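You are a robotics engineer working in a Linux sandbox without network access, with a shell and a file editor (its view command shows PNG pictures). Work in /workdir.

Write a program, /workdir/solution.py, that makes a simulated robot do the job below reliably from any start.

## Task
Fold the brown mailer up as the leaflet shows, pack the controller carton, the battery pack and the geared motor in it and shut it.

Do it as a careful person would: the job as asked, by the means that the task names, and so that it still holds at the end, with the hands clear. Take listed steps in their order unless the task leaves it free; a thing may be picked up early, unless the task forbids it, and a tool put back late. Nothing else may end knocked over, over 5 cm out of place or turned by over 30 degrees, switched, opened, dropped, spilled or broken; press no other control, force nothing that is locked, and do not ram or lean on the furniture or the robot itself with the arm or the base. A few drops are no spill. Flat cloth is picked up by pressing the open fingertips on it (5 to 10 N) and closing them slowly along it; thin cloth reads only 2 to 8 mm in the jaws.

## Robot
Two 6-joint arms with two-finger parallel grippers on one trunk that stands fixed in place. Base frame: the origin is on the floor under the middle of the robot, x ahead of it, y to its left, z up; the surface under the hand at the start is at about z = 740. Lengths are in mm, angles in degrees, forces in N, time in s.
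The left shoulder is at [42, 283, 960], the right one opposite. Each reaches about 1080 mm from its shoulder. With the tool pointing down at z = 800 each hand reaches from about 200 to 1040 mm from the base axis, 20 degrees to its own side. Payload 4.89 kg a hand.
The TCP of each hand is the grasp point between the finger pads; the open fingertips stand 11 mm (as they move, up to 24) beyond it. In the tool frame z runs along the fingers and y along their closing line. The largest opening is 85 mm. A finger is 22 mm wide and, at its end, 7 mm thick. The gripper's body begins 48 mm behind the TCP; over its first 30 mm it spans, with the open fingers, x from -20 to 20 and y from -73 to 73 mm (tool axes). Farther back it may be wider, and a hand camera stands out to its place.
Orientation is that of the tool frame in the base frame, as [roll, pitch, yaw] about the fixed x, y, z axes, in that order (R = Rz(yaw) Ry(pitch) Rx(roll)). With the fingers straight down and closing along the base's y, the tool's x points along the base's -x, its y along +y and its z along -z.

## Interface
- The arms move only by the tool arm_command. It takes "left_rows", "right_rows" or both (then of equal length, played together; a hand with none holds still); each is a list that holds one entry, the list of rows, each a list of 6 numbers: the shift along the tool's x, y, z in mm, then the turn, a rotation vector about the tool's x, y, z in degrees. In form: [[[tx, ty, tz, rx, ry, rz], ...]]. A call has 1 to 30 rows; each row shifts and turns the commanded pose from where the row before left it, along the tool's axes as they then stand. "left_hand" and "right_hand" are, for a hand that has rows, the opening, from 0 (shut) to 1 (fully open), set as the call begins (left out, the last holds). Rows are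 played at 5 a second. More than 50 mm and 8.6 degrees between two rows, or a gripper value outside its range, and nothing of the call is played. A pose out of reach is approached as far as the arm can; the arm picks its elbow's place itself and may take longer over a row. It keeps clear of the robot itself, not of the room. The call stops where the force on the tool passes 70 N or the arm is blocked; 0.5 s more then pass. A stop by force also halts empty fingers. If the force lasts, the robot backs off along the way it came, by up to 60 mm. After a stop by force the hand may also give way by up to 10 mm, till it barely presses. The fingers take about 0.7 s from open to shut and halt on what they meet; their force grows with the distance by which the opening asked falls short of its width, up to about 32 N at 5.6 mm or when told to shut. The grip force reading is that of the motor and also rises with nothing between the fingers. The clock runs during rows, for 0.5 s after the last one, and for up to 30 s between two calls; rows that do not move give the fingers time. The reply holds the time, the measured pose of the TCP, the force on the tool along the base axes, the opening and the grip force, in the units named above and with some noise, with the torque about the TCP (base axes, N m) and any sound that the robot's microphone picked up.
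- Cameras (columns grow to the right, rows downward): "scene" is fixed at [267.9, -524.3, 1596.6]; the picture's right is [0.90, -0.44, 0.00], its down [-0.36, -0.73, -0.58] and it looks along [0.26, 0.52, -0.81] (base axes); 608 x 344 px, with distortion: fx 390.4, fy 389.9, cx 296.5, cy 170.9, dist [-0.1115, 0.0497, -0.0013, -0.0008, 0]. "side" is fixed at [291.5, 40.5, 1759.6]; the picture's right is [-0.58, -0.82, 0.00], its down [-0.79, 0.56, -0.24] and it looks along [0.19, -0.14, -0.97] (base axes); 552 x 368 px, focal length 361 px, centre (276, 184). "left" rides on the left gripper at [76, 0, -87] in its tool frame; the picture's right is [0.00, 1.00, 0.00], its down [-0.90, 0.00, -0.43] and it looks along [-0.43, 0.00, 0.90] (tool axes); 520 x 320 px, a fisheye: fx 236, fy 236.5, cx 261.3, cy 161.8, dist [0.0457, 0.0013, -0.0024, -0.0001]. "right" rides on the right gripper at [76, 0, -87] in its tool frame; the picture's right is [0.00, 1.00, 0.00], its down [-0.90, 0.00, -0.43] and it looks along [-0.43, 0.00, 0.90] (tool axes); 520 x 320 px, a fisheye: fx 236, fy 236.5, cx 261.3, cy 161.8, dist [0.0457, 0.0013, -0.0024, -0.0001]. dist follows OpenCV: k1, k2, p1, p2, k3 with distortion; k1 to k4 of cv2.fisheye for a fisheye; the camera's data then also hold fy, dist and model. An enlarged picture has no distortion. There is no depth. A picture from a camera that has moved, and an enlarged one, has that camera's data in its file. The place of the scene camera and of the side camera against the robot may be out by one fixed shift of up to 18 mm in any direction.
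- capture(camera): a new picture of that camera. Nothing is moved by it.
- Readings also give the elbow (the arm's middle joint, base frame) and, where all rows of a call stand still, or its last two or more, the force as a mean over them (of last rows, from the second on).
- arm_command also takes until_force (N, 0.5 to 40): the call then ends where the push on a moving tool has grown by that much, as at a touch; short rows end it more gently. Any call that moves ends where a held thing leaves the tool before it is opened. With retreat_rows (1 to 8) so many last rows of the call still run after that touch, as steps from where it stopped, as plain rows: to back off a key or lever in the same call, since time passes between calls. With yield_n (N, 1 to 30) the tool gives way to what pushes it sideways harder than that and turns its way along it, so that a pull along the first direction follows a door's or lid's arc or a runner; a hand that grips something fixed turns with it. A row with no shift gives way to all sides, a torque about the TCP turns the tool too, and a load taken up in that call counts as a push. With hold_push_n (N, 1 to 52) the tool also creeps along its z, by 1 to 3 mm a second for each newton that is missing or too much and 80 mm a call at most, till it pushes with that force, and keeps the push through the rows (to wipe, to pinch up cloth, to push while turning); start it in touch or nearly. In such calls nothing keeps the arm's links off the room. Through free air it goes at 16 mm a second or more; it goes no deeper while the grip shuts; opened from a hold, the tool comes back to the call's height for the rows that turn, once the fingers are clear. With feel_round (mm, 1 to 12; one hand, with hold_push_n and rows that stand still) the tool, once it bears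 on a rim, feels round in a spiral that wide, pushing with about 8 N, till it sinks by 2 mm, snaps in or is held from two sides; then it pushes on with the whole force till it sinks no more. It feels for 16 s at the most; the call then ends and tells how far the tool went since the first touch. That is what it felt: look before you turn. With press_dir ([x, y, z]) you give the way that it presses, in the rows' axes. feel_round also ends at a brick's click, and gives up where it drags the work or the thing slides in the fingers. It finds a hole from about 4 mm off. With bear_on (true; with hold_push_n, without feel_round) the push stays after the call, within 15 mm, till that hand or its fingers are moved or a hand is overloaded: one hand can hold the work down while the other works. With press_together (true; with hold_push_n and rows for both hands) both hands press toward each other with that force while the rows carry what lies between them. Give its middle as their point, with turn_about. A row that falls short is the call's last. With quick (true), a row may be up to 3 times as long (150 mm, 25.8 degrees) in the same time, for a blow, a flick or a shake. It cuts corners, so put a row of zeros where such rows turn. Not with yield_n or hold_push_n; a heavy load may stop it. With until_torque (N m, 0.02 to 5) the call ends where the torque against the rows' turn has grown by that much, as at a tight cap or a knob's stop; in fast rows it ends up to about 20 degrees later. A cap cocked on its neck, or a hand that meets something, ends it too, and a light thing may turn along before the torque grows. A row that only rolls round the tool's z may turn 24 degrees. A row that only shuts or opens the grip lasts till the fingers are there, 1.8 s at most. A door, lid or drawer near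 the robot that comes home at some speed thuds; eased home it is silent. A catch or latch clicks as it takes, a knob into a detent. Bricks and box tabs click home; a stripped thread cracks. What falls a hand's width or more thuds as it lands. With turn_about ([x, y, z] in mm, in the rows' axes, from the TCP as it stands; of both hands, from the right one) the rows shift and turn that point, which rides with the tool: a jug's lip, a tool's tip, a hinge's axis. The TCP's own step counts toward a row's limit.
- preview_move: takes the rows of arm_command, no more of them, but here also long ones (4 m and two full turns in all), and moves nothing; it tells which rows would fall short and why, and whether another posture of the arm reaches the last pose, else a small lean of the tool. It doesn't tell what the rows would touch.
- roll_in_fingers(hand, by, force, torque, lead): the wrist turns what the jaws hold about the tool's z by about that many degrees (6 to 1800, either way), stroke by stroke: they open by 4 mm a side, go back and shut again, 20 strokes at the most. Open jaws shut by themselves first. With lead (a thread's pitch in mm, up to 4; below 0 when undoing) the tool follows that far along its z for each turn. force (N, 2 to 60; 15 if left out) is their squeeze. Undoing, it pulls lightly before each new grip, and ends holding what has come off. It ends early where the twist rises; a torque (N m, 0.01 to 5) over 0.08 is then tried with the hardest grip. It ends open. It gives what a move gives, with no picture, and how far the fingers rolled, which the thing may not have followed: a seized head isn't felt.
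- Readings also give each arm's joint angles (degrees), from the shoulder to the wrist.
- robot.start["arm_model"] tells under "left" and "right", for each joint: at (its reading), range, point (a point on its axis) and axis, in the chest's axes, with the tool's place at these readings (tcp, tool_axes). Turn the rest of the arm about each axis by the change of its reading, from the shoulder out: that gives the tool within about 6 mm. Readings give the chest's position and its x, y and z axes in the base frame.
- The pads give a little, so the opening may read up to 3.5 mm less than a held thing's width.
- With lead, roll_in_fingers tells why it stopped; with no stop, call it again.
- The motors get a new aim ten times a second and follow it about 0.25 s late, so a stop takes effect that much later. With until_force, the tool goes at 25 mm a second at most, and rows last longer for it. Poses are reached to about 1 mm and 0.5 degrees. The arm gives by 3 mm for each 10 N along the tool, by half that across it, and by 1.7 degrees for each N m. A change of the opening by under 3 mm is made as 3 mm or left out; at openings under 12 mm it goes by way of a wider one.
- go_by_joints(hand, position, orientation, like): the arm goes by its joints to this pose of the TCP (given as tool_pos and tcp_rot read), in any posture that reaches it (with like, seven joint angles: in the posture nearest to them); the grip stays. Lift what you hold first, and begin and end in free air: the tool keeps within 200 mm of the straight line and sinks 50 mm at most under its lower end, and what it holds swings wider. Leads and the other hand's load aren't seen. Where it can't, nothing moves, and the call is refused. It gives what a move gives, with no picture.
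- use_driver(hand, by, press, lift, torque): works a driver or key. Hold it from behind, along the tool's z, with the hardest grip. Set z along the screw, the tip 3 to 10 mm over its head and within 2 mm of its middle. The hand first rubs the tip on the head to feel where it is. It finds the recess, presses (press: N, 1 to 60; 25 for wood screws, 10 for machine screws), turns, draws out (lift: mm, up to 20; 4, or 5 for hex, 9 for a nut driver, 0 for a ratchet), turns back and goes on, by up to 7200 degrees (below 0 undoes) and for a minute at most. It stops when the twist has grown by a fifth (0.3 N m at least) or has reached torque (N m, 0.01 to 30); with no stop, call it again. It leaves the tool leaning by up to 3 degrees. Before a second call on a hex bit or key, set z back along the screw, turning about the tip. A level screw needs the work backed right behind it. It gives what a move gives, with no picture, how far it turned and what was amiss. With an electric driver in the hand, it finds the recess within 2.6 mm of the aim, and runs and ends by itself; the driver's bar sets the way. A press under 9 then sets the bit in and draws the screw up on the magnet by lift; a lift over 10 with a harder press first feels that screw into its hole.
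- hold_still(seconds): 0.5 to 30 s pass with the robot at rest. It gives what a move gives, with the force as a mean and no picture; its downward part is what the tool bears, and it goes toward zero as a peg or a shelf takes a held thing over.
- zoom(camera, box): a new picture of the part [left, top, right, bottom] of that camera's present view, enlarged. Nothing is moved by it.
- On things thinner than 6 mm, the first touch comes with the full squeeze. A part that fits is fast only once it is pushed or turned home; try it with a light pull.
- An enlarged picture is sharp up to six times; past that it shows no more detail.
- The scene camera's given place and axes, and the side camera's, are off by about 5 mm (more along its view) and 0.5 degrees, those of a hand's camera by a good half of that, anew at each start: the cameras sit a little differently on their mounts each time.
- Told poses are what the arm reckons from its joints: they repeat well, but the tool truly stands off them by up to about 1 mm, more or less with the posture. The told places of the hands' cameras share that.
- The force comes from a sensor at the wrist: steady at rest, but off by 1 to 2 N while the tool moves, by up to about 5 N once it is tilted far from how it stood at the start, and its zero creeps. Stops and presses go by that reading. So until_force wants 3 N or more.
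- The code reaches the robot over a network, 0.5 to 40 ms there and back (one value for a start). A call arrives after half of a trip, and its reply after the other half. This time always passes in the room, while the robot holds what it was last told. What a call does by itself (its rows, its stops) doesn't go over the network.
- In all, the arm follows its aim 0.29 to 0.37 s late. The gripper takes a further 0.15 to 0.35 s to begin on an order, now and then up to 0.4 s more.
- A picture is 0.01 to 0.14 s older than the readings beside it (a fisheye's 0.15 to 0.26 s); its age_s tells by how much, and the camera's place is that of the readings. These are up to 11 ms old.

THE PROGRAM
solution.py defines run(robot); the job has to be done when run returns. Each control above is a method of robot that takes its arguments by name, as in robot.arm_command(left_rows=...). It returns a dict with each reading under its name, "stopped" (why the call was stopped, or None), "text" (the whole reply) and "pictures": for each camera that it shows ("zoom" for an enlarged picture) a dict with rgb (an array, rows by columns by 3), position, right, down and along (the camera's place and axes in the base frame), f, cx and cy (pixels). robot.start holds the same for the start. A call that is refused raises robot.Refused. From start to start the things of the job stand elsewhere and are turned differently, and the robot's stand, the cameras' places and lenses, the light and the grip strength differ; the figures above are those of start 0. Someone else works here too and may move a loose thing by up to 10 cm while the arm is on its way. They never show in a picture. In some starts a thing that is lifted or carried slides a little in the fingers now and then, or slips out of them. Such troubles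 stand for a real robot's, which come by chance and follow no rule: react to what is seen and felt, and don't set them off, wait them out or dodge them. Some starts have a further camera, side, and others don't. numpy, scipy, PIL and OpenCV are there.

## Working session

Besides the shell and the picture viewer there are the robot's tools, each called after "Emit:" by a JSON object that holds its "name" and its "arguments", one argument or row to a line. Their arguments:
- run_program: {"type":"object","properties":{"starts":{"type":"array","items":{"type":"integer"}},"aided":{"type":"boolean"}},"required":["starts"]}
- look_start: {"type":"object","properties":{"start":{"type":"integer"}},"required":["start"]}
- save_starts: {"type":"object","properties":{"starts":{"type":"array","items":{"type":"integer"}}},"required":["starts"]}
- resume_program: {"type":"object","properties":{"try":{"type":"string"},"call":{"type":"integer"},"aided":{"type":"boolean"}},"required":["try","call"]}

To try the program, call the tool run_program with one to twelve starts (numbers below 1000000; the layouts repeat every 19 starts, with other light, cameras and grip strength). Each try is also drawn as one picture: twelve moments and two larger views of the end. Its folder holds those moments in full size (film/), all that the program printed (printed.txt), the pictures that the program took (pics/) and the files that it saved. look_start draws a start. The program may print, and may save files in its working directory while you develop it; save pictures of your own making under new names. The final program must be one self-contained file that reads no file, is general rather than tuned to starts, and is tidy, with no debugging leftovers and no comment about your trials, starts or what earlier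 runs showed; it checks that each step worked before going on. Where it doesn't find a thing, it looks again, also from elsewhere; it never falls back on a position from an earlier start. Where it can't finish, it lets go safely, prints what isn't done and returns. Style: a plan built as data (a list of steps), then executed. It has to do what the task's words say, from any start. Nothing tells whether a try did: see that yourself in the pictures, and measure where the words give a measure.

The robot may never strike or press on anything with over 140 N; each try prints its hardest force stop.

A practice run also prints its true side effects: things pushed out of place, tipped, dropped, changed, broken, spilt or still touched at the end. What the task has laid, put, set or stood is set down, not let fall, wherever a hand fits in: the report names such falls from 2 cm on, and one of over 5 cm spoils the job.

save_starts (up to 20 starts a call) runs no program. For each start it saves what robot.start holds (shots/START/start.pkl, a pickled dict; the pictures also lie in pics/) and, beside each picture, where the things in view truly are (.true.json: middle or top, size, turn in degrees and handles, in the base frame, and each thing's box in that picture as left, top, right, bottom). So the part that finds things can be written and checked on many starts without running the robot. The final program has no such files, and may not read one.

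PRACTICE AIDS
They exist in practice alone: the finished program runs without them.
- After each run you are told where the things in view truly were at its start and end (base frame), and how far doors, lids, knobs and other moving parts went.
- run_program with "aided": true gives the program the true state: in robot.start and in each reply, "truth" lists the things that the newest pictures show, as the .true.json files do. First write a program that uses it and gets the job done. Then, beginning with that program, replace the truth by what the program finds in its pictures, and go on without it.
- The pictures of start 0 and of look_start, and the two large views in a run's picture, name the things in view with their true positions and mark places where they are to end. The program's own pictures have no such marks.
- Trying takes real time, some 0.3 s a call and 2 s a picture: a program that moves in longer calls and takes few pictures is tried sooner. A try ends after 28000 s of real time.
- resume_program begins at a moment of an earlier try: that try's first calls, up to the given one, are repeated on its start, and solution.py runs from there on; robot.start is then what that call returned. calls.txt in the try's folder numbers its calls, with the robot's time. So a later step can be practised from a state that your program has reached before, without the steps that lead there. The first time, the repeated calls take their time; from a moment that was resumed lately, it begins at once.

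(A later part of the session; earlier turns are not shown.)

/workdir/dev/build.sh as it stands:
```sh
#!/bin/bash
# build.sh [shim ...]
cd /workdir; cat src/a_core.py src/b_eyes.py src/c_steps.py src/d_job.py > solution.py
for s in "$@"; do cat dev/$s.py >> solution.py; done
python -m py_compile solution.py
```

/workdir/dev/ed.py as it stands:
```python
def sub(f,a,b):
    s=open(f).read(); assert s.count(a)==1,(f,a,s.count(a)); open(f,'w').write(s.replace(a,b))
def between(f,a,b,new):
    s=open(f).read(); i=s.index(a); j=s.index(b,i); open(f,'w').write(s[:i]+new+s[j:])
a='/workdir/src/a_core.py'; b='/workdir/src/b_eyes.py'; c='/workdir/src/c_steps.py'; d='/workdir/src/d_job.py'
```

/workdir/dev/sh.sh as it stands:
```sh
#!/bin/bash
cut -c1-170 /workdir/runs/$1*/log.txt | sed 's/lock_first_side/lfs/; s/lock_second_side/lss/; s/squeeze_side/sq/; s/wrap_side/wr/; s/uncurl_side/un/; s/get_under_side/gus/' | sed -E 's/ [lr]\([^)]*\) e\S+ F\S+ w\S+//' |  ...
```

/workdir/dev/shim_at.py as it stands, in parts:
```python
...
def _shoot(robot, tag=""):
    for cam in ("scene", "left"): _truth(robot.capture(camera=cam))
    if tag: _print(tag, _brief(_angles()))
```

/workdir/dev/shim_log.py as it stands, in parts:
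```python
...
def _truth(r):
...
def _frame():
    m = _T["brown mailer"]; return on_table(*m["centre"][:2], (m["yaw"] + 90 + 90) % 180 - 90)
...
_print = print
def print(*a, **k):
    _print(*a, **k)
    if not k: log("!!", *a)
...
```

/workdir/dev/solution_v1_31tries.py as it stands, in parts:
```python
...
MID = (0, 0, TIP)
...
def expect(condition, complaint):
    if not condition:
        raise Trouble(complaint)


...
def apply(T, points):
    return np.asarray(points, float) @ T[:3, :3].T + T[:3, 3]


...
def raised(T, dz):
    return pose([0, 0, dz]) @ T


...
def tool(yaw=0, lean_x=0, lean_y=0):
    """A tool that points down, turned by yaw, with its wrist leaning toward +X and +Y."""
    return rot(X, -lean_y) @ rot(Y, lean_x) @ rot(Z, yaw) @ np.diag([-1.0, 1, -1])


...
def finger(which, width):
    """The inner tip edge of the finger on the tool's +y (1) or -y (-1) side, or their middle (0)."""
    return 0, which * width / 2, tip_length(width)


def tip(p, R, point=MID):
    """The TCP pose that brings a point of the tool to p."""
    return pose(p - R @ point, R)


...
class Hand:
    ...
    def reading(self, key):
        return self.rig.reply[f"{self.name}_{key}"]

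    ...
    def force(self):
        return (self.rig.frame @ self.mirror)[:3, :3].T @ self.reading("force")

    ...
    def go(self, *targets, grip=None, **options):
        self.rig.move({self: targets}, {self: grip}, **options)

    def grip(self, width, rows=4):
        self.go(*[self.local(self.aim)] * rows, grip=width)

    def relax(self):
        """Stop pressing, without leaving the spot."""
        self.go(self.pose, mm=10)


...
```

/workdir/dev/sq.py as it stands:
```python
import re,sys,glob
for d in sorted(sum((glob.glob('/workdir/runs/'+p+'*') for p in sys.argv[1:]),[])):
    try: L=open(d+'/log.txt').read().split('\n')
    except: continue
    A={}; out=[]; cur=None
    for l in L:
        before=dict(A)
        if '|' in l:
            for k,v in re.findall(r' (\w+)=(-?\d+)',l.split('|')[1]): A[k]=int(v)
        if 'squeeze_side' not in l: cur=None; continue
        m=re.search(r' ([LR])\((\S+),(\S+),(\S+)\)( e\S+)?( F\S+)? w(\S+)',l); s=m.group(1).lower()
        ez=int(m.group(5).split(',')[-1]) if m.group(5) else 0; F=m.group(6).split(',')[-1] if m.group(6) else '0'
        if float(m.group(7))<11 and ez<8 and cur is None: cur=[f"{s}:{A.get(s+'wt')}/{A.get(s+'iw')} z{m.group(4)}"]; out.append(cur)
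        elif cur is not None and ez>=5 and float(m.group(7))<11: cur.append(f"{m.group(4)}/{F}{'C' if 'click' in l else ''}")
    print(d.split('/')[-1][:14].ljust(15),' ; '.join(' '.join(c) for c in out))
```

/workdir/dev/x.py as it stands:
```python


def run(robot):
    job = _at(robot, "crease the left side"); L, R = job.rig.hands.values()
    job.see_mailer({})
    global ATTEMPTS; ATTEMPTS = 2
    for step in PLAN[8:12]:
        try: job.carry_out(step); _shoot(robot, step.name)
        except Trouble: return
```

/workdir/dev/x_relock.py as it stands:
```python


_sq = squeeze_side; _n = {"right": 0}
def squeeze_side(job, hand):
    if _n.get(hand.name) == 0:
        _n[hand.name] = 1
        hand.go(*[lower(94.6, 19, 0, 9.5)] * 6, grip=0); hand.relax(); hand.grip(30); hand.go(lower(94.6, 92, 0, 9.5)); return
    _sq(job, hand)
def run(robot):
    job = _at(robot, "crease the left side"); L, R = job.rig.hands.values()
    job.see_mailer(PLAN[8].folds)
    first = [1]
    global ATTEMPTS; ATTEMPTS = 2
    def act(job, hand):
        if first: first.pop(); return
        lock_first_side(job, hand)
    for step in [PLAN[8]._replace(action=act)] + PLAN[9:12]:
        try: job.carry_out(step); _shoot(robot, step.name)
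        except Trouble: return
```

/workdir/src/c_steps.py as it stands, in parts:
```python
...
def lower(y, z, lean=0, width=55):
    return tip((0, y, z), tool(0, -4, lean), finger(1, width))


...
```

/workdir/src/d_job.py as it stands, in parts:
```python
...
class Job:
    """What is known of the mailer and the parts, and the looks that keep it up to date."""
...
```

```bash
cd /workdir && dev/sh.sh 089 'sq|lfs:7[789]|press_tabs|!!|==' | head -90
```

```text
== lock the left side wall
286 lfs:770 R(1,90,96) w30.0 | row=6 @1,2,-0 t0
289 lfs:771 L(4,90,74) w76.1 |  @1,2,-0 t0
290 lfs:772 L(5,90,66) e1,-0,3 F-1,-0,8 w76.3 | bw=70 @1,2,-0 t0
292 lfs:773 L(3,90,62) e1,-0,2 F-1,2,7 w52.1 | bw=83 fw=90 l=6 @1,2,-0 t0
294 lfs:774 L(2,90,57) e1,-0,4 F-0,2,9 w34.8 | bw=89 fw=92 lfe=88 l=-3 @1,2,-0 t0
295 lfs:775 R(2,90,21) w30.0 |  @1,2,-0 t0
297 lfs:776 R(2,90,20) w3.1 | rbe=88 @1,2,-0 t0
298 lfs:777 L(-19,90,125) e6,0,-15 w36.7 | l=3 rfe=89 @2,-0,-0 t0 stopped in row 3 (left hand): the held thing left the tool; the commanded pose is now the 
299 lfs:777 L(-26,90,140) w36.7 R(0,90,20) w3.1 | 
301 lfs:780 R(0,89,19) e-0,-1,16 F-9,3,40 w3.1 | rbe=91
302 lfs:780 R(0,89,18) e-1,-1,17 F-10,3,42 w3.1 | 
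302 lfs:780 R(-0,89,16) e-1,-1,19 F-10,5,48 w3.1 | bw=92
303 lfs:780 R(-0,89,16) e-1,-1,22 F-11,5,54 w3.1 | 
316 lfs:786 L(-15,-10,15) w0.0 | lbe=88 @2,1,-0 t0
319 lfs:787 L(-15,-11,6) e0,1,21 F-11,1,56 w0.0 |  @2,1,-0 t0
320 lfs:788 R(2,88,16) F6,-1,0 w3.1 |  @2,1,-0 t0
321 lfs:794 R(2,89,16) e0,0,-4 F7,1,-5 w2.9 |  @2,1,-0 t0
322 lfs:794 R(1,89,17) e-0,1,-7 F8,-1,-14 w2.9 |  @2,1,-0 t0
323 lfs:794 R(1,89,20) e-1,1,-8 F7,0,-15 w2.9 | bw=88 fw=88 lbe=86 lfe=86 @2,1,-0 t0
324 lfs:794 R(1,90,22) e-1,1,-9 F7,-0,-17 w3.1 |  @2,1,-0 t0
324 lfs:794 R(1,90,22) e-1,1,-9 F7,-0,-22 w3.1 |  @2,1,-0 t0
326 lfs:795 R(1,90,22) F6,-0,-1 w2.9 |  @2,1,-0 t0
330 lfs:796 L(-9,200,170) w0.0 | 
332 lfs:798 L(1,256,47) w55.7 |  @2,-0,-0 t0
334 lfs:799 L(1,194,71) w55.7 | low=53
345 sq:708 L(1,90,20) e1,0,4 F-1,3,8 w9.1 | liw=109 lwt=71
347 sq:714 L(2,90,13) e1,0,9 F-1,4,23 w9.1 | liw=98 lwt=82 heard: click, click
348 sq:722 L(2,90,13) w9.1 r(-0,90,22) F-2,1,7 w3.1 |  @2,-0,-0 t0
349 sq:723 L(2,90,14) w30.0 |  @2,-0,-0 t0
350 sq:724 L(1,89,93) w30.0 |  @2,-0,-0 t0
== press the left tabs home
361 press_tabs_home:732 L(-19,130,190) w0.0 |  @1,2,0 t0
363 press_tabs_home:737 L(0,87,75) w0.0 |  @1,2,0 t0
365 press_tabs_home:738 L(1,86,67) e1,-2,11 F-7,1,28 w0.0 | liw=86 lwt=94 @1,2,0 t0
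366 press_tabs_home:740 L(0,88,99) w0.0 |  @1,2,0 t0
== lock the right side wall
397 sq:708 R(0,92,19) e0,2,3 F-1,7,10 w9.1 | riw=110 rwt=70 @2,-2,0 t0
399 sq:714 R(0,92,18) e-0,1,15 F-5,12,40 w9.1 | riw=104 rwt=77 @2,-2,0 t0
400 sq:714 R(0,91,18) e0,1,18 F-7,14,48 w9.1 | riw=100 rwt=81 @2,-2,0 t0 heard: click, click
400 sq:722 R(0,91,18) w9.1 |  @2,-2,0 t0
403 sq:723 R(0,91,19) w30.0 |  @2,-2,0 t0
404 sq:724 R(-1,89,93) w30.0 |  @2,-2,0 t0
== press the right tabs home
415 press_tabs_home:732 R(-20,130,190) w0.0 |  @2,3,0 t0
417 press_tabs_home:737 R(-0,87,74) w0.0 |  @2,3,0 t0
419 press_tabs_home:738 R(0,86,67) e0,-2,11 F-5,2,30 w0.0 | riw=86 rwt=94 @2,3,0 t0
420 press_tabs_home:740 R(-0,87,99) w0.0 |  @2,3,0 t0
```

```bash
cd /workdir && cp dev/x_relock.py dev/x.py && dev/build.sh shim_log shim_eyes shim_at x
```

```text
(no output)
```

Emit:
{"name": "resume_program", "arguments": {
  "try": "081_start731004",
  "call": 202,
  "aided": true
}}

```text
start 731004: the program ran to its end; ended at 484 s after 77 calls; force stops 0; side effects: none; picture: runs/090_start731004/film.png
truly, at the start (base frame, mm): brown mailer middle [360.0, 31.0, 741.0], turned -108.0 degrees; controller carton middle [416.0, -311.0, 749.0], turned 142.0 degrees; brown mailer inside top [363.0, 30.0, 743.0], turned -108.0 degrees; battery pack middle [534.0, 186.0, 749.0], turned 161.0 degrees; geared motor middle [345.0, 326.0, 749.0], turned 52.0 degrees; brown mailer right lid wing middle [501.0, -125.0, 741.0], turned to 0.0 degrees (shut 90.0, open 0.0); brown mailer tuck flap middle [615.0, -49.0, 741.0], turned to -0.0 degrees (shut 90.0, open 0.0); leaflet middle [783.0, -31.0, 873.0], turned -92.0 degrees; brown mailer lid middle [533.0, -23.0, 741.0],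 turned to -0.0 degrees (shut 90.0, open 0.0); brown mailer right back ear middle [410.0, -107.0, 741.0], turned to 0.0 degrees (shut 90.0, open 0.0); brown mailer back wall middle [447.0, 4.0, 741.0], turned to -0.0 degrees (shut 90.0, open 0.0); brown mailer left lid wing middle [565.0, 78.0, 741.0], turned to 0.0 degrees (shut 90.0, open 0.0); brown mailer right outer wall middle [322.0, -89.0, 741.0], turned to -0.0 degrees (shut 90.0, open 0.0); brown mailer right wall top middle [311.0, -123.0, 741.0], turned to 0.0 degrees (shut 90.0, open 0.0); brown mailer left back ear middle [481.0, 115.0, 741.0], turned to 0.0 degrees (shut 90.0, open 0.0); brown mailer right inner wall middle [300.0, -157.0, 741.0], turned to 0.0 degrees (shut 90.0, open 0.0)
truly, at the end (base frame, mm): brown mailer middle [437.0, 21.0, 741.0], turned -89.0 degrees; controller carton middle [416.0, -311.0, 749.0], turned 142.0 degrees; brown mailer inside top [441.0, 21.0, 743.0], turned -89.0 degrees; battery pack middle [520.0, 315.0, 749.0], turned 161.0 degrees; geared motor middle [345.0, 326.0, 749.0], turned 52.0 degrees; brown mailer left inner wall middle [435.0, 127.0, 814.0], turned to 67.6 degrees (shut 90.0, open 0.0); brown mailer left lid wing middle [557.0, 130.0, 842.0], turned to -0.7 degrees (shut 90.0, open 0.0); brown mailer right lid wing middle [562.0, -82.0, 842.0], turned to 0.0 degrees (shut 90.0, open 0.0); brown mailer left wall top middle [434.0, 155.0, 796.0], turned to 33.6 degrees (shut 90.0, open 0.0); brown mailer tuck flap middle [622.0, 25.0, 901.0], turned to 0.9 degrees (shut 90.0, open 0.0); brown mailer left back ear middle [479.0, 114.0, 779.0], turned to 84.5 degrees (shut 90.0, open 0.0); brown mailer right back ear middle [483.0, -70.0, 779.0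], turned to 84.6 degrees (shut 90.0, open 0.0); brown mailer right front ear middle [401.0, -71.0, 777.0], turned to 86.5 degrees (shut 90.0, open 0.0); brown mailer left front ear middle [397.0, 112.0, 777.0], turned to 86.0 degrees (shut 90.0, open 0.0); brown mailer left outer wall middle [434.0, 135.0, 767.0], turned to 51.5 degrees (shut 90.0, open 0.0); brown mailer lid middle [559.0, 24.0, 842.0], turned to -28.8 degrees (shut 90.0, open 0.0)
truly, parts that move: brown mailer right lid wing turns from 90 (shut) to 0 (open) degrees: 0 at the start, 0 to 0 on the way, 0 at the end; brown mailer tuck flap turns from 90 (shut) to 0 (open) degrees: -0 at the start, -0 to 1 on the way, 0.9 at the end; brown mailer lid turns from 90 (shut) to 0 (open) degrees: -0 at the start, -55.1 to -0 on the way, -28.8 at the end; brown mailer right back ear turns from 90 (shut) to 0 (open) degrees: 0 at the start, 0 to 91.3 on the way, 84.6 at the end; brown mailer back wall turns from 90 (shut) to 0 (open) degrees: -0 at the start, -0 to 92.3 on the way, 71.6 at the end; brown mailer left lid wing turns from 90 (shut) to 0 (open) degrees: 0 at the start, -0.8 to 0 on the way, -0.7 at the end; brown mailer right outer wall turns from 90 (shut) to 0 (open) degrees: -0 at the start, -0 to 5.3 on the way, 4.7 at the end; brown mailer right wall top turns from 90 (shut) to 0 (open) degrees: 0 at the start, 0 to 0.7 on the way, 0.7 at the end
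lock the left side wall: the left outer wall stands at 54 degrees
lock the left side wall: the left wall top stands at 5 degrees
lock the left side wall: the left inner wall stands at 5 degrees
lock the left side wall: the back wall stands at 72 degrees
lock the left side wall: the left outer wall stands at 50 degrees
lock the left side wall: the left wall top stands at 57 degrees
lock the left side wall: the left inner wall stands at 49 degrees
lock the left side wall: the back wall stands at 71 degrees
```

```bash
cd /workdir && dev/sh.sh 090 'sq|un:|press_tabs|!!|==' | head -90
```

```text
== lock the left side wall
!! lock the left side wall: the left outer wall stands at 54 degrees
!! lock the left side wall: the left wall top stands at 5 degrees
!! lock the left side wall: the left inner wall stands at 5 degrees
!! lock the left side wall: the back wall stands at 72 degrees
368 un:678 R(-59,45,9) e-0,0,10 F-5,4,28 w2.9 |  @-0,3,0 t0
371 un:679 L(3,45,65) w0.0 |  @-0,3,0 t0
375 un:680 L(4,189,3) e1,-1,5 F-2,-2,15 w0.0 | liw=1 low=0 lwt=-1 @-0,3,0 t0
384 un:682 L(4,230,14) w0.0 | liw=17 low=11 lwt=11 @1,3,0 t0
388 un:683 L(4,101,50) F1,1,-4 w0.0 | lbe=92 lfe=90 liw=30 low=90 lwt=19 @1,3,0 t0
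395 un:685 L(4,230,131) w0.0 | bw=70 lfe=86 low=49 @1,3,0 t0
464 sq:708 L(0,90,14) e0,-0,-2 w9.1 | liw=119 lwt=60 @3,-0,0 t0
466 sq:714 L(0,89,14) e0,-0,15 F-10,6,44 w9.1 | rfe=91 @3,-0,0 t0
467 sq:714 L(0,89,14) e0,-0,19 F-13,8,57 w9.1 r(1,89,23) F1,2,6 w3.1 |  @3,-0,0 t0
467 sq:714 L(1,89,13) e0,-0,22 F-13,8,60 w9.1 | liw=114 lwt=66 @3,-0,0 t0
470 sq:719 L(1,90,13) e1,-0,22 w9.1 |  @3,-0,-1 t0
472 sq:722 L(1,90,13) w9.1 |  @3,-0,-1 t0
474 sq:723 L(1,89,13) w30.5 | liw=109 lwt=59 @3,1,-1 t0
475 sq:724 L(0,90,70) e0,0,-23 w30.5 | liw=71 low=80 lwt=36 @3,2,0 t0
!! lock the left side wall: the left outer wall stands at 50 degrees
!! lock the left side wall: the left wall top stands at 57 degrees
!! lock the left side wall: the left inner wall stands at 49 degrees
!! lock the left side wall: the back wall stands at 71 degrees
```

```bash
cd /workdir && python dev/sq.py 05 06 07 08 09 | grep -v '^\S* *$' | cut -c1-200 | tail -50; dev/sh.sh 090 'wr:|lfs:79|lfs:80' | tail -22
```

```text
067_start30     l:71/109 z22 19/30C ; r:70/110 z20 17/32C
067_start32     l:70/110 z20 20/39 19/44C ; r:72/108 z20 19/38 18/46C
067_start33     l:69/111 z20 20/39 18/48C ; r:73/107 z19 14/30C
067_start36     l:71/109 z18 12/25C ; r:73/107 z18 10/20C
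067_start37     l:70/110 z20 19/46C ; r:74/107 z20 19/37 18/47C
067_start39     l:70/110 z19 16/30C ; r:73/107 z18 11/23C
067_start48     l:70/110 z19 18/42 17/48C ; r:72/108 z19 18/36C
082_start73100  l:69/111 z17 15/36 15/46 15/54
082_start73101  l:70/110 z19 19/40 18/50C
086_start73100  l:60/120 z16 15/33 15/47 15/54
089_start73100  l:71/109 z20 13/23C ; r:70/110 z19 18/40 18/48C
090_start73100  l:60/119 z14 14/44 14/57 13/60 13/0
441 lfs:794 R(3,89,17) e0,1,-4 F5,2,-5 w3.1 |  @2,1,0 t0
442 lfs:794 R(3,89,18) e0,1,-7 F6,1,-13 w2.9 |  @2,1,0 t0
443 lfs:794 R(2,89,21) e-0,1,-8 F7,1,-15 w2.9 | bw=89 fw=88 lbe=86 @3,1,0 t0
444 lfs:794 R(2,89,22) e-0,1,-9 F7,0,-23 w2.9 |  @3,1,0 t0
445 lfs:794 R(2,89,23) e-1,1,-9 F5,0,-24 w2.9 | fw=86 @3,1,0 t0
446 lfs:795 R(2,89,23) F3,-0,-1 w2.9 |  @3,1,0 t0
450 lfs:796 L(-10,200,168) e0,0,-2 w0.0 |  @3,1,0 t0
452 lfs:798 L(0,255,46) e0,-0,-2 w54.7 |  @3,1,0 t0
454 lfs:799 L(-0,193,69) w54.7 |  @3,1,0 t0
456 wr:692 L(-0,84,80) w55.2 | bw=87 lbe=89 lfe=89 liw=36 low=83 lwt=23 @3,1,0 t0
458 wr:694 L(-0,67,50) w55.2 | liw=69 low=90 lwt=46 @2,1,0 t0
459 wr:696 L(0,72,38) w43.9 | liw=80 lwt=52 rbe=91 @3,-0,0 t0
461 wr:696 L(0,79,25) w32.4 | liw=94 lwt=58 @3,-0,0 t0
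462 wr:696 L(1,82,16) w26.4 | liw=102 @3,-0,0 t0
478 lfs:801 R(2,89,23) w30.0 | bw=72 fw=81 lbe=86 rbe=85 rfe=87 @3,1,0 t0
479 lfs:802 R(1,91,111) w30.0 |  @3,-0,0 t0
```

```bash
cd /workdir && cat > dev/e46.py <<'EOF'
exec(open('/workdir/dev/ed.py').read())
between(c, 'def squeeze_side(job, hand):', 'def press_tabs_home', '''def squeeze_side(job, hand):
    """Squeeze the side wall double and draw its tabs down into the slots."""
    def at(z):
        return lower(94.6, z, 0, 9.5)

    def draw_down():
        top = apply(hand.pose, MID)[2]
        for depth in (16, 20, 23):
            hand.go(raised(at(0), top - depth), mm=5)
            gave_way = job.rig.clicks > clicks or apply(hand.pose, MID)[2] < top - 4
            if gave_way:
                break
        hand.relax()
        return gave_way

    clicks = job.rig.clicks
    # The inner wall has to rise a little while its tabs slide over the floor.
    for z in (16, 20, 22, 24, 20, 26, 22, 28):
        hand.go(*[at(z)] * 6, grip=0)
        if hand.width < 11:
            break
    expect(6 < hand.width < 11, "the side wall does not close over the ears")
    if not draw_down():
        # The finger on the outer wall has to slip, and a very firm grip lets it do so only when it is eased.
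        hand.grip(4, 6)
        draw_down()
    if job.rig.clicks > clicks:
        job.latched.add(hand)
    hand.grip(30)
    hand.go(at(92))


''')
EOF
python dev/e46.py; cp dev/x_relock.py dev/x.py && dev/build.sh shim_log shim_eyes shim_at x; sed -i 's/s\/squeeze_side\/sq\/;/s\/squeeze_side\/sq\/; s\/draw_down\/sq_dd\/;/' dev/sh.sh
```

```text
(no output)
```

Emit:
{"name": "resume_program", "arguments": {
  "try": "081_start731004",
  "call": 202,
  "aided": true
}}

```text
start 731004: the program ran to its end; ended at 484 s after 77 calls; force stops 0; side effects: none; picture: runs/091_start731004/film.png
truly, at the start (base frame, mm): brown mailer middle [360.0, 31.0, 741.0], turned -108.0 degrees; controller carton middle [416.0, -311.0, 749.0], turned 142.0 degrees; brown mailer inside top [363.0, 30.0, 743.0], turned -108.0 degrees; battery pack middle [534.0, 186.0, 749.0], turned 161.0 degrees; geared motor middle [345.0, 326.0, 749.0], turned 52.0 degrees; brown mailer right lid wing middle [501.0, -125.0, 741.0], turned to 0.0 degrees (shut 90.0, open 0.0); brown mailer tuck flap middle [615.0, -49.0, 741.0], turned to -0.0 degrees (shut 90.0, open 0.0); leaflet middle [783.0, -31.0, 873.0], turned -92.0 degrees; brown mailer lid middle [533.0, -23.0, 741.0], turned to -0.0 degrees (shut 90.0, open 0.0); brown mailer right back ear middle [410.0, -107.0, 741.0], turned to 0.0 degrees (shut 90.0, open 0.0); brown mailer back wall middle [447.0, 4.0, 741.0], turned to -0.0 degrees (shut 90.0, open 0.0); brown mailer left lid wing middle [565.0, 78.0, 741.0], turned to 0.0 degrees (shut 90.0, open 0.0); brown mailer right outer wall middle [322.0, -89.0, 741.0], turned to -0.0 degrees (shut 90.0, open 0.0); brown mailer right wall top middle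 [311.0, -123.0, 741.0], turned to 0.0 degrees (shut 90.0, open 0.0); brown mailer left back ear middle [481.0, 115.0, 741.0], turned to 0.0 degrees (shut 90.0, open 0.0); brown mailer right inner wall middle [300.0, -157.0, 741.0], turned to 0.0 degrees (shut 90.0, open 0.0)
truly, at the end (base frame, mm): brown mailer middle [437.0, 24.0, 741.0], turned -89.0 degrees; controller carton middle [416.0, -311.0, 749.0], turned 142.0 degrees; brown mailer inside top [441.0, 24.0, 743.0], turned -89.0 degrees; battery pack middle [520.0, 315.0, 749.0], turned 161.0 degrees; geared motor middle [345.0, 326.0, 749.0], turned 52.0 degrees; brown mailer left inner wall middle [436.0, 129.0, 814.0], turned to 69.0 degrees (shut 90.0, open 0.0); brown mailer left lid wing middle [557.0, 131.0, 843.0], turned to -0.7 degrees (shut 90.0, open 0.0); brown mailer right lid wing middle [560.0, -81.0, 843.0], turned to 0.0 degrees (shut 90.0, open 0.0); brown mailer left wall top middle [435.0, 158.0, 796.0], turned to 32.7 degrees (shut 90.0, open 0.0); brown mailer tuck flap middle [621.0, 26.0, 902.0], turned to 0.9 degrees (shut 90.0, open 0.0); brown mailer left back ear middle [480.0, 116.0, 779.0], turned to 85.6 degrees (shut 90.0, open 0.0); brown mailer right back ear middle [482.0, -68.0, 779.0], turned to 84.8 degrees (shut 90.0, open 0.0); brown mailer right front ear middle [400.0, -68.0, 777.0], turned to 86.6 degrees (shut 90.0, open 0.0); brown mailer left front ear middle [397.0, 115.0, 777.0], turned to 86.0 degrees (shut 90.0, open 0.0); brown mailer lid middle [558.0, 25.0, 843.0], turned to -28.6 degrees (shut 90.0, open 0.0); brown mailer left outer wall middle [435.0, 137.0, 767.0], turned to 51.6 degrees (shut 90.0, open 0.0)
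truly, parts that move: brown mailer right lid wing turns from 90 (shut) to 0 (open) degrees: 0 at the start, 0 to 0 on the way, 0 at the end; brown mailer tuck flap turns from 90 (shut) to 0 (open) degrees: -0 at the start, -0 to 1 on the way, 0.9 at the end; brown mailer lid turns from 90 (shut) to 0 (open) degrees: -0 at the start, -54.6 to -0 on the way, -28.6 at the end; brown mailer right back ear turns from 90 (shut) to 0 (open) degrees: 0 at the start, 0 to 91.3 on the way, 84.8 at the end; brown mailer back wall turns from 90 (shut) to 0 (open) degrees: -0 at the start, -0 to 92.3 on the way, 86.9 at the end; brown mailer left lid wing turns from 90 (shut) to 0 (open) degrees: 0 at the start, -0.8 to 0 on the way, -0.7 at the end; brown mailer right outer wall turns from 90 (shut) to 0 (open) degrees: -0 at the start, -0 to 5.3 on the way, 4.8 at the end; brown mailer right wall top turns from 90 (shut) to 0 (open) degrees: 0 at the start, 0 to 0.7 on the way, 0.7 at the end
lock the left side wall: the left outer wall stands at 51 degrees
lock the left side wall: the left wall top stands at 8 degrees
lock the left side wall: the left inner wall stands at 9 degrees
lock the left side wall: the back wall stands at 72 degrees
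lock the left side wall: the left outer wall stands at 55 degrees
lock the left side wall: the left wall top stands at 4 degrees
lock the left side wall: the left inner wall stands at 4 degrees
lock the left side wall: the back wall stands at 71 degrees
```

```bash
cd /workdir && dev/sh.sh 091 'sq|un:|press_tabs|!!|==' | tail -n +12 | head -90
```

```text
464 sq:718 L(2,89,16) e2,-1,-0 w9.1 | liw=120 lwt=60 @2,-1,1 t0
465 sq_dd:708 L(2,89,15) e2,-1,15 F-10,5,35 w9.1 |  @2,-1,1 t0
466 sq_dd:708 L(2,89,15) e2,-1,19 F-11,5,46 w9.1 |  @2,-1,1 t0
467 sq_dd:708 L(2,89,15) e2,-1,22 F-13,7,55 w9.1 |  @2,-1,1 t0
468 sq_dd:712 L(4,88,15) w9.1 | liw=117 lwt=62 @3,-1,-0 t0
470 sq:724 L(4,88,15) w9.1 |  @3,-1,-0 t0
471 sq_dd:708 L(4,88,12) e3,-2,13 F-5,2,34 w9.1 |  @3,-1,-0 t0
472 sq_dd:708 L(4,88,9) e4,-1,14 F-2,3,34 w9.1 | liw=114 lwt=66 @3,-1,-0 t0
473 sq_dd:712 L(6,88,9) e2,-0,-0 w9.1 |  @4,-2,-0 t0
475 sq:728 L(6,87,11) e2,-1,1 w30.5 | liw=110 lwt=58 @4,-1,-0 t0
476 sq:729 L(1,89,93) w30.5 | lbe=86 lfe=86 liw=69 low=52 lwt=33 @2,1,1 t0
!! lock the left side wall: the left outer wall stands at 55 degrees
!! lock the left side wall: the left wall top stands at 4 degrees
!! lock the left side wall: the left inner wall stands at 4 degrees
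!! lock the left side wall: the back wall stands at 71 degrees
```

```bash
cd /workdir && dev/sh.sh 089 'wr:|sq:708' | cut -c1-120; echo; dev/sh.sh 091 'wr:|sq:718|lfs:(79|80)' | cut -c1-120
```

```text
336 wr:692 L(0,84,81) w55.7 | lbe=90 lfe=90 liw=14 low=90 lwt=26
338 wr:694 L(1,67,51) w55.7 | liw=10 lwt=98 @2,-0,-0 t0
339 wr:696 L(-0,73,39) w44.9 | liw=28 @2,-0,-0 t0
341 wr:696 L(0,79,27) w31.9 | liw=50 @2,1,-0 t0
342 wr:696 L(1,82,18) F0,0,4 w26.9 | liw=60 @2,-0,-0 t0
345 sq:708 L(1,90,20) e1,0,4 F-1,3,8 w9.1 | liw=109 lwt=71
388 wr:692 R(-1,84,82) w55.2 | rbe=90 rfe=90 riw=14 row=90 rwt=27 @2,-2,0 t0
390 wr:694 R(-0,68,51) w55.7 | riw=10 rwt=98 @2,-2,0 t0
391 wr:696 R(-0,74,41) e-0,0,3 F0,5,6 w44.9 | riw=25 @2,-2,0 t0
392 wr:696 R(-0,81,28) e-0,2,2 w30.0 | riw=52 @2,-2,0 t0 stopped in row 2 (right hand): the held thing left the tool; th
393 wr:696 L(2,89,31) e2,-1,9 F-1,-0,20 w9.6 R(-0,81,28) e-0,1,2 F-2,7,6 w30.5 |  @2,-2,0 t0
395 wr:696 R(1,83,19) e1,0,2 w26.9 | riw=60 @2,-1,0 t0 stopped in row 2 (right hand): the held thing left the tool; the 
396 wr:696 L(2,89,31) e1,-1,8 F-2,-0,19 w9.6 R(1,82,19) e1,0,2 F0,2,5 w26.9 |  @2,-1,0 t0
397 sq:708 R(0,92,19) e0,2,3 F-1,7,10 w9.1 | riw=110 rwt=70 @2,-2,0 t0

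436 lfs:791 L(-14,-11,16) w0.0 |  @2,1,1 t0
439 lfs:792 L(-13,-11,6) e2,0,21 F-8,2,54 w0.0 |  @2,1,1 t0
440 lfs:793 R(3,89,16) F3,0,0 w3.1 |  @2,1,1 t0
441 lfs:799 R(3,89,17) e-0,1,-4 F6,-0,-4 w2.9 |  @2,1,1 t0
442 lfs:799 R(2,90,17) e-0,1,-7 F7,-1,-12 w3.1 |  @2,1,1 t0
443 lfs:799 R(2,90,20) e-0,1,-8 F6,-1,-15 w3.1 | bw=89 fw=88 lbe=86 @2,1,1 t0
444 lfs:799 R(2,90,22) e-1,1,-9 F7,-1,-18 w3.1 |  @2,1,1 t0
445 lfs:799 R(2,90,23) e-1,1,-9 F5,-0,-24 w3.1 | fw=86 @2,1,1 t0
446 lfs:800 R(2,90,23) w3.1 |  @2,1,1 t0
450 lfs:801 L(-8,200,169) e2,0,-1 w0.0 |  @2,-0,1 t0
452 lfs:803 L(3,255,47) e3,-0,-0 w55.2 |  @2,-0,1 t0
454 lfs:804 L(1,194,71) w55.2 |  @2,-0,1 t0
456 wr:692 L(1,83,82) w55.2 | bw=87 lbe=89 lfe=88 liw=35 low=82 lwt=23 @2,-1,1 t0
458 wr:694 L(2,67,51) e2,-1,1 w55.2 | liw=69 low=90 lwt=45 @2,-1,1 t0
460 wr:696 L(1,72,39) w44.4 | liw=80 lwt=52 @2,-1,1 t0
461 wr:696 L(2,78,27) e2,-1,1 w32.4 | liw=94 lwt=58 @2,-1,1 t0
462 wr:696 L(2,81,18) e2,-1,1 w25.7 | liw=103 @2,-1,1 t0
464 sq:718 L(2,89,16) e2,-1,-0 w9.1 | liw=120 lwt=60 @2,-1,1 t0
478 lfs:806 R(1,91,22) w30.0 | bw=72 fw=80 rbe=85 rfe=87 @2,1,1 t0
479 lfs:807 R(0,91,110) w30.0 |  @2,1,1 t0
```

```bash
cd /workdir && grep -E " 4(6[2-9]|7[0-3])\." runs/091_start731004/calls.txt
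cat > dev/x.py <<'EOF'


def run(robot):
    job = Job(robot); rig = job.rig; _truth(robot.start); _shoot(robot, "start")
    rig.frame = _frame(); L, R = rig.hands.values()
    def tell(tag): _print(tag, apply(L.pose, MID).round(1), L.force.round(), L.width, L.reading("grip_force"), rig.clicks)
    def at(x, z, lean): return tip((x, 89.8, z), tool(0, -lean), finger(0, 9.5))
    tell("0")
    L.grip(7, 6); tell("eased")
    L.go(at(5, 24, 15), at(15, 32, 35)); tell("leaned"); _shoot(robot, "leaned")
    for z in (26, 22, 18, 14, 10, 7):
        L.go(at(15, z, 35), mm=4); tell(z)
        if rig.clicks or L.force[2] > 45: break
    _shoot(robot, "pressed")
    L.go(at(15, 26, 35), mm=8); L.grip(30); L.go(at(0, 92, 4)); _shoot(robot, "end")
EOF
dev/build.sh shim_log shim_eyes shim_at x
```

```text
263 463.6 s arm_command
264 465.0 s arm_command
265 465.9 s arm_command
266 466.7 s arm_command
267 468.0 s arm_command
268 469.8 s arm_command
269 471.3 s arm_command
270 472.1 s arm_command
271 473.2 s arm_command
```

Emit:
{"name": "resume_program", "arguments": {
  "try": "091_start731004",
  "call": 267,
  "aided": true
}}

```text
start 731004: the program ran to its end; ended at 483 s after 19 calls; force stops 0; side effects: kit mailer right front ear is still touched; kit mailer right back ear is still touched; picture: runs/092_start731004/film.png
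truly, at the start (base frame, mm): brown mailer middle [360.0, 31.0, 741.0], turned -108.0 degrees; controller carton middle [416.0, -311.0, 749.0], turned 142.0 degrees; brown mailer inside top [363.0, 30.0, 743.0], turned -108.0 degrees; battery pack middle [534.0, 186.0, 749.0], turned 161.0 degrees; geared motor middle [345.0, 326.0, 749.0], turned 52.0 degrees; brown mailer right lid wing middle [501.0, -125.0, 741.0], turned to 0.0 degrees (shut 90.0, open 0.0); brown mailer tuck flap middle [615.0, -49.0, 741.0], turned to -0.0 degrees (shut 90.0, open 0.0); leaflet middle [783.0, -31.0, 873.0], turned -92.0 degrees; brown mailer lid middle [533.0, -23.0, 741.0], turned to -0.0 degrees (shut 90.0, open 0.0); brown mailer right back ear middle [410.0, -107.0, 741.0], turned to 0.0 degrees (shut 90.0, open 0.0); brown mailer back wall middle [447.0, 4.0, 741.0], turned to -0.0 degrees (shut 90.0, open 0.0); brown mailer left lid wing middle [565.0, 78.0, 741.0], turned to 0.0 degrees (shut 90.0, open 0.0); brown mailer right outer wall middle [322.0, -89.0, 741.0], turned to -0.0 degrees (shut 90.0, open 0.0); brown mailer right wall top middle [311.0, -123.0, 741.0], turned to 0.0 degrees (shut 90.0, open 0.0); brown mailer left back ear middle [481.0, 115.0, 741.0], turned to 0.0 degrees (shut 90.0, open 0.0); brown mailer right inner wall middle [300.0, -157.0, 741.0], turned to 0.0 degrees (shut 90.0, open 0.0)
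truly, at the end (base frame, mm): brown mailer middle [438.0, 23.0, 742.0], turned -90.0 degrees; controller carton middle [416.0, -311.0, 749.0], turned 142.0 degrees; brown mailer inside top [442.0, 23.0, 743.0], turned -90.0 degrees; battery pack middle [520.0, 315.0, 749.0], turned 161.0 degrees; geared motor middle [345.0, 326.0, 749.0], turned 52.0 degrees; brown mailer right front ear middle [403.0, -67.0, 774.0], turned to 89.5 degrees (shut 90.0, open 0.0); brown mailer right back ear middle [472.0, -67.0, 774.0], turned to 89.7 degrees (shut 90.0, open 0.0); brown mailer left inner wall middle [437.0, 128.0, 813.0], turned to 70.6 degrees (shut 90.0, open 0.0); brown mailer right outer wall middle [438.0, -103.0, 744.0], turned to 4.8 degrees (shut 90.0, open 0.0); brown mailer left wall top middle [437.0, 157.0, 796.0], turned to 33.2 degrees (shut 90.0, open 0.0); brown mailer right wall top middle [438.0, -139.0, 747.0], turned to 0.7 degrees (shut 90.0, open 0.0); brown mailer left front ear middle [402.0, 115.0, 775.0], turned to 86.1 degrees (shut 90.0, open 0.0); brown mailer left back ear middle [472.0, 115.0, 774.0], turned to 85.6 degrees (shut 90.0, open 0.0); brown mailer left outer wall middle [437.0, 137.0, 767.0], turned to 51.7 degrees (shut 90.0, open 0.0); brown mailer left lid wing middle [531.0, 129.0, 856.0], turned to -0.7 degrees (shut 90.0, open 0.0); brown mailer front wall middle [376.0, 23.0, 774.0], turned to 85.9 degrees (shut 90.0, open 0.0)
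truly, parts that move: brown mailer right lid wing turns from 90 (shut) to 0 (open) degrees: 0 at the start, 0 to 0 on the way, 0 at the end; brown mailer tuck flap turns from 90 (shut) to 0 (open) degrees: -0 at the start, -0 to 1 on the way, 0.9 at the end; brown mailer lid turns from 90 (shut) to 0 (open) degrees: -0 at the start, -54.6 to -0 on the way, -28.8 at the end; brown mailer right back ear turns from 90 (shut) to 0 (open) degrees: 0 at the start, 0 to 92.2 on the way, 89.7 at the end; brown mailer back wall turns from 90 (shut) to 0 (open) degrees: -0 at the start, -0 to 92.3 on the way, 86.9 at the end; brown mailer left lid wing turns from 90 (shut) to 0 (open) degrees: 0 at the start, -0.8 to 0 on the way, -0.7 at the end; brown mailer right outer wall turns from 90 (shut) to 0 (open) degrees: -0 at the start, -0 to 5.3 on the way, 4.8 at the end; brown mailer right wall top turns from 90 (shut) to 0 (open) degrees: 0 at the start, 0 to 0.7 on the way, 0.7 at the end
start bw=87 fw=86 lbe=90 lfe=90 liw=117 low=90 lwt=62 rbe=91 rfe=91 row=5
0 [-0.4 89.6 14.7] [-2.  3.  0.] 9.1 43.9 0
eased [-0.4 89.6 14.7] [-1.  0.  0.] 9.1 7.3 0
leaned [14.7 89.6 31.2] [-3. -1. -6.] 10.8 12.3 0
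leaned bw=87 fw=86 lbe=90 lfe=90 liw=119 low=90 lwt=61 rbe=92 rfe=91 row=5
26 [15.2 89.5 26.8] [-3.  0. -3.] 10.8 12.2 0
22 [15.  89.3 23. ] [-3. -1. -1.] 10.3 11.0 0
18 [14.5 89.2 21.2] [-3.  0.  5.] 10.3 11.3 0
14 [14.6 89.2 21.1] [-6.  1. 14.] 10.3 11.3 0
10 [15.6 89.1 18.8] [-4.  2. 18.] 10.3 11.4 0
7 [15.1 88.9 17.8] [-2.  2. 24.] 10.8 12.1 0
pressed bw=87 fw=86 lbe=90 lfe=90 liw=114 low=90 lwt=66 rbe=92 rfe=91 row=5
end bw=87 fw=86 lbe=86 lfe=86 liw=71 low=52 lwt=33 l=-29 rbe=90 rfe=90 row=5
```

```bash
cd /workdir && ls runs/092_start731004/pics | head -30; python - <<'EOF'
from PIL import Image
import glob
f=sorted(glob.glob('/workdir/runs/092_start731004/pics/*.png'))
print(f)
ims=[Image.open(x) for x in f if 'left' in x.split('/')[-1]][-4:]
W=Image.new('RGB',(1040,640))
for i,im in enumerate(ims): W.paste(im,((i%2)*520,(i//2)*320))
W.resize((1560,960)).save('/tmp/v.png')
EOF
```

```text
314_scene.json
314_scene.png
315_left.json
315_left.png
318_scene.json
318_scene.png
319_left.json
319_left.png
326_scene.json
326_scene.png
327_left.json
327_left.png
331_scene.json
331_scene.png
332_left.json
332_left.png
['/workdir/runs/092_start731004/pics/314_scene.png', '/workdir/runs/092_start731004/pics/315_left.png', '/workdir/runs/092_start731004/pics/318_scene.png', '/workdir/runs/092_start731004/pics/319_left.png', '/workdir/runs/092_start731004/pics/326_scene.png', '/workdir/runs/092_start731004/pics/327_left.png', '/workdir/runs/092_start731004/pics/331_scene.png', '/workdir/runs/092_start731004/pics/332_left.png']
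```

View /tmp/v.png

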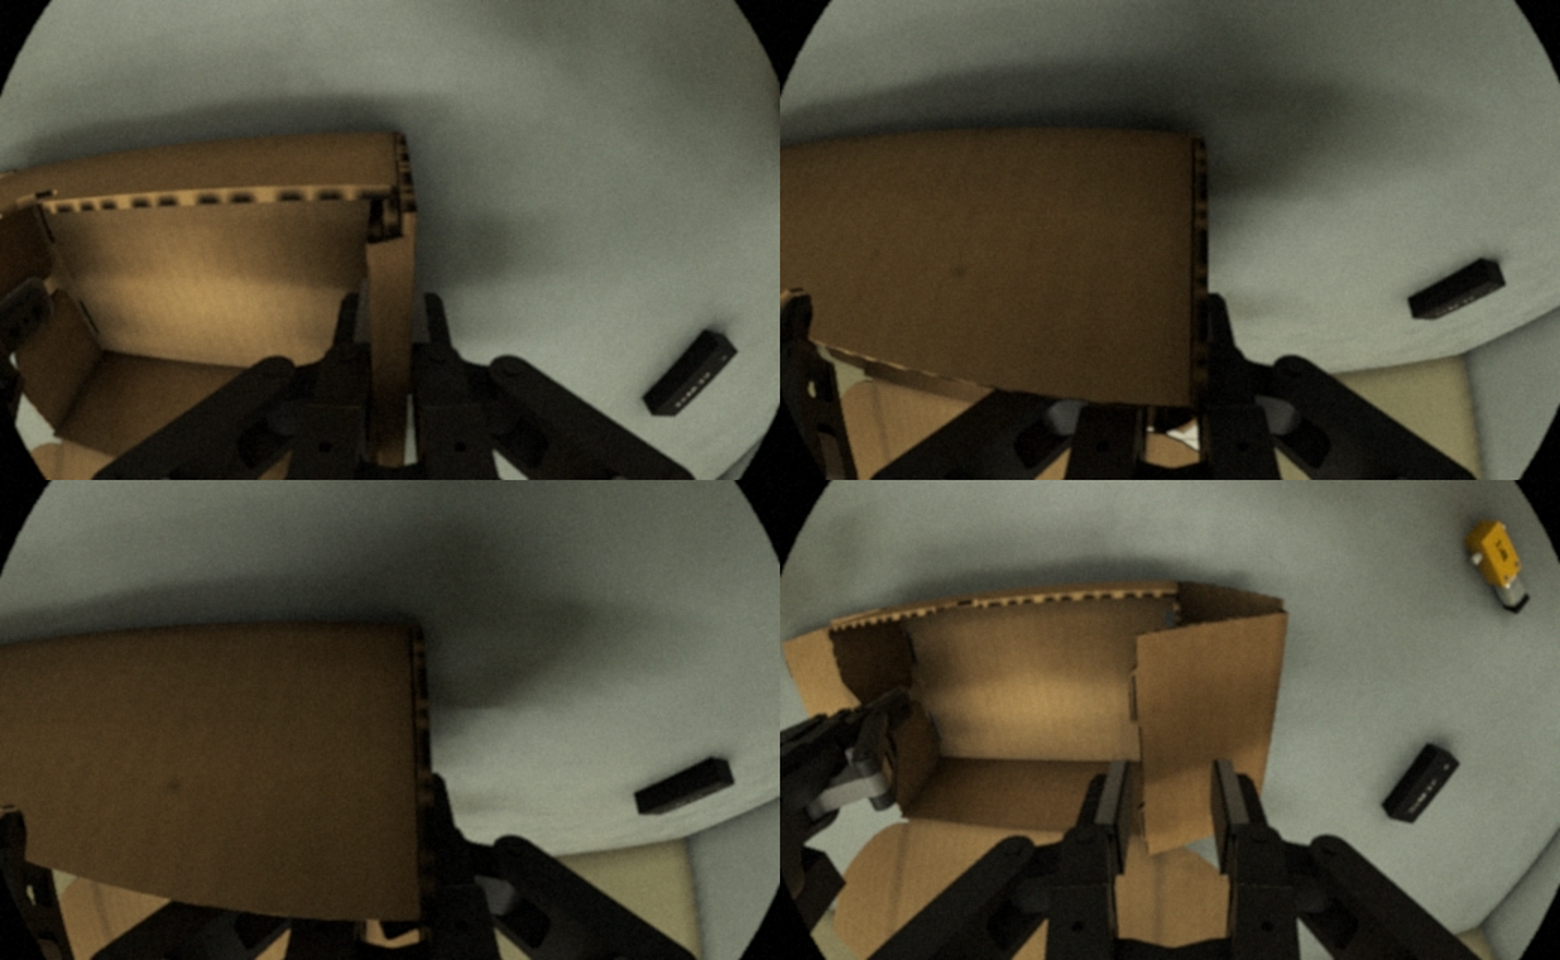

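```bash
cd /workdir && python - <<'EOF'
s=open('dev/x.py').read()
s=s.replace("for z in (26, 22, 18, 14, 10, 7):","for z in (14, 7, 2, -3, -7, -11, -15):").replace('tell(z)','tell(z); _shoot(robot, "   ")').replace("> 45","> 52")
open('dev/x.py','w').write(s)
EOF
dev/build.sh shim_log shim_eyes shim_at x
```

```text
(no output)
```

Emit:
{"name": "resume_program", "arguments": {
  "try": "091_start731004",
  "call": 267,
  "aided": true
}}

```text
start 731004: the program ran to its end; ended at 482 s after 25 calls; force stops 0; side effects: kit mailer right front ear is still touched; kit mailer right back ear is still touched; picture: runs/093_start731004/film.png
truly, at the start (base frame, mm): brown mailer middle [360.0, 31.0, 741.0], turned -108.0 degrees; controller carton middle [416.0, -311.0, 749.0], turned 142.0 degrees; brown mailer inside top [363.0, 30.0, 743.0], turned -108.0 degrees; battery pack middle [534.0, 186.0, 749.0], turned 161.0 degrees; geared motor middle [345.0, 326.0, 749.0], turned 52.0 degrees; brown mailer right lid wing middle [501.0, -125.0, 741.0], turned to 0.0 degrees (shut 90.0, open 0.0); brown mailer tuck flap middle [615.0, -49.0, 741.0], turned to -0.0 degrees (shut 90.0, open 0.0); leaflet middle [783.0, -31.0, 873.0], turned -92.0 degrees; brown mailer lid middle [533.0, -23.0, 741.0], turned to -0.0 degrees (shut 90.0, open 0.0); brown mailer right back ear middle [410.0, -107.0, 741.0], turned to 0.0 degrees (shut 90.0, open 0.0); brown mailer back wall middle [447.0, 4.0, 741.0], turned to -0.0 degrees (shut 90.0, open 0.0); brown mailer left lid wing middle [565.0, 78.0, 741.0], turned to 0.0 degrees (shut 90.0, open 0.0); brown mailer right outer wall middle [322.0, -89.0, 741.0], turned to -0.0 degrees (shut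 90.0, open 0.0); brown mailer right wall top middle [311.0, -123.0, 741.0], turned to 0.0 degrees (shut 90.0, open 0.0); brown mailer left back ear middle [481.0, 115.0, 741.0], turned to 0.0 degrees (shut 90.0, open 0.0); brown mailer right inner wall middle [300.0, -157.0, 741.0], turned to 0.0 degrees (shut 90.0, open 0.0)
truly, at the end (base frame, mm): brown mailer middle [439.0, 22.0, 742.0], turned -91.0 degrees; controller carton middle [416.0, -311.0, 749.0], turned 142.0 degrees; brown mailer inside top [443.0, 22.0, 743.0], turned -91.0 degrees; battery pack middle [520.0, 315.0, 749.0], turned 161.0 degrees; geared motor middle [345.0, 326.0, 749.0], turned 52.0 degrees; brown mailer right front ear middle [403.0, -67.0, 774.0], turned to 90.8 degrees (shut 90.0, open 0.0); brown mailer right back ear middle [472.0, -68.0, 774.0], turned to 91.2 degrees (shut 90.0, open 0.0); brown mailer left wall top middle [440.0, 112.0, 807.0], turned to 84.2 degrees (shut 90.0, open 0.0); brown mailer right outer wall middle [438.0, -104.0, 744.0], turned to 4.8 degrees (shut 90.0, open 0.0); brown mailer left inner wall middle [440.0, 108.0, 775.0], turned to 95.2 degrees (shut 90.0, open 0.0); brown mailer right wall top middle [437.0, -140.0, 747.0], turned to 0.7 degrees (shut 90.0, open 0.0); brown mailer left outer wall middle [440.0, 115.0, 774.0], turned to 89.6 degrees (shut 90.0, open 0.0); brown mailer left front ear middle [405.0, 112.0, 774.0], turned to 89.5 degrees (shut 90.0, open 0.0); brown mailer left back ear middle [474.0, 111.0, 774.0], turned to 89.5 degrees (shut 90.0, open 0.0); brown mailer left lid wing middle [533.0, 127.0, 856.0], turned to -0.7 degrees (shut 90.0, open 0.0); brown mailer front wall middle [378.0, 22.0, 774.0], turned to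 86.0 degrees (shut 90.0, open 0.0)
truly, parts that move: brown mailer right lid wing turns from 90 (shut) to 0 (open) degrees: 0 at the start, 0 to 0 on the way, 0 at the end; brown mailer tuck flap turns from 90 (shut) to 0 (open) degrees: -0 at the start, -0 to -0 on the way, -0 at the end; brown mailer lid turns from 90 (shut) to 0 (open) degrees: -0 at the start, -0 to -0 on the way, -0 at the end; brown mailer right back ear turns from 90 (shut) to 0 (open) degrees: 0 at the start, 0 to 92.1 on the way, 91.2 at the end; brown mailer back wall turns from 90 (shut) to 0 (open) degrees: -0 at the start, -0 to 87 on the way, 87 at the end; brown mailer left lid wing turns from 90 (shut) to 0 (open) degrees: 0 at the start, -0.7 to 0 on the way, -0.7 at the end; brown mailer right outer wall turns from 90 (shut) to 0 (open) degrees: -0 at the start, -0 to 4.8 on the way, 4.8 at the end; brown mailer right wall top turns from 90 (shut) to 0 (open) degrees: 0 at the start, 0 to 0.7 on the way, 0.7 at the end
start bw=87 fw=86 lbe=90 lfe=90 liw=117 low=90 lwt=62 rbe=91 rfe=91 row=5
0 [-0.4 89.6 14.7] [-2.  3.  0.] 9.1 43.9 0
eased [-0.4 89.6 14.7] [-1.  0. -0.] 9.1 7.3 0
leaned [14.8 89.6 31.3] [-3. -1. -6.] 10.8 12.4 0
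leaned bw=87 fw=86 lbe=90 lfe=90 liw=119 low=90 lwt=61 rbe=92 rfe=91 row=5
14 [14.8 89.4 21.3] [-3.  1. 12.] 10.3 10.9 0
    bw=87 fw=86 lbe=90 lfe=90 liw=119 low=90 lwt=61 rbe=92 rfe=90 row=5
7 [15.1 89.3 17.6] [-2.  2. 24.] 10.8 11.7 0
    bw=87 fw=86 lbe=90 lfe=90 liw=111 low=90 lwt=69 rbe=92 rfe=90 row=5
2 [14.7 89.5 16.2] [-3.  2. 33.] 10.8 12.4 0
    bw=87 fw=86 lbe=90 lfe=90 liw=106 low=90 lwt=74 rbe=92 rfe=90 row=5
-3 [14.5 89.2 14.5] [-5.  2. 42.] 10.8 13.1 2
    bw=87 fw=86 lbe=90 lfe=90 liw=95 low=90 lwt=85 rbe=92 rfe=90 row=5
pressed bw=87 fw=86 lbe=90 lfe=90 liw=95 low=90 lwt=85 rbe=92 rfe=90 row=5
end bw=87 fw=86 lbe=90 lfe=90 liw=95 low=90 lwt=84 l=-29 rbe=91 rfe=91 row=5
```

```bash
cd /workdir && cat > dev/e47.py <<'EOF'
exec(open('/workdir/dev/ed.py').read())
between(c, 'def squeeze_side(job, hand):', 'def press_tabs_home', '''def squeeze_side(job, hand):
    """Squeeze the side wall double and draw its tabs down into the slots."""
    def at(z):
        return lower(94.6, z, 0, 9.5)

    clicks = job.rig.clicks
    # The inner wall has to rise a little while its tabs slide over the floor.
    for z in (16, 20, 22, 24, 20, 26, 22, 28):
        hand.go(*[at(z)] * 6, grip=0)
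        if hand.width < 11:
            break
    expect(6 < hand.width < 11, "the side wall does not close over the ears")
    top = apply(hand.pose, MID)[2]
    for depth in (16, 20, 23):
        hand.go(raised(at(0), top - depth), mm=5)
        if job.rig.clicks > clicks or apply(hand.pose, MID)[2] < top - 4:
            break
    hand.relax()
    if job.rig.clicks == clicks:
        press_with_palm(job, hand)
    if job.rig.clicks > clicks:
        job.latched.add(hand)
    hand.grip(30)
    hand.go(at(92))


def press_with_palm(job, hand):
    """Hold the side wall lightly, lean the hand until its body bears on the wall's top, and press till the tabs click."""
    def at(x, z, lean=35):
        return tip((x, 89.8, z), tool(0, -lean), finger(0, 9.5))

    clicks = job.rig.clicks
    hand.grip(7, 6)
    hand.go(at(5, 24, 15), at(15, 32))
    for z in (7, 2, -3, -7, -11):
        hand.go(at(15, z), mm=4)
        if job.rig.clicks > clicks or hand.force[2] > 50:
            break
    hand.go(at(15, 26), mm=8)


''')
EOF
python dev/e47.py; cp dev/x_relock.py dev/x.py && dev/build.sh shim_log shim_eyes shim_at x
```

```text
(no output)
```

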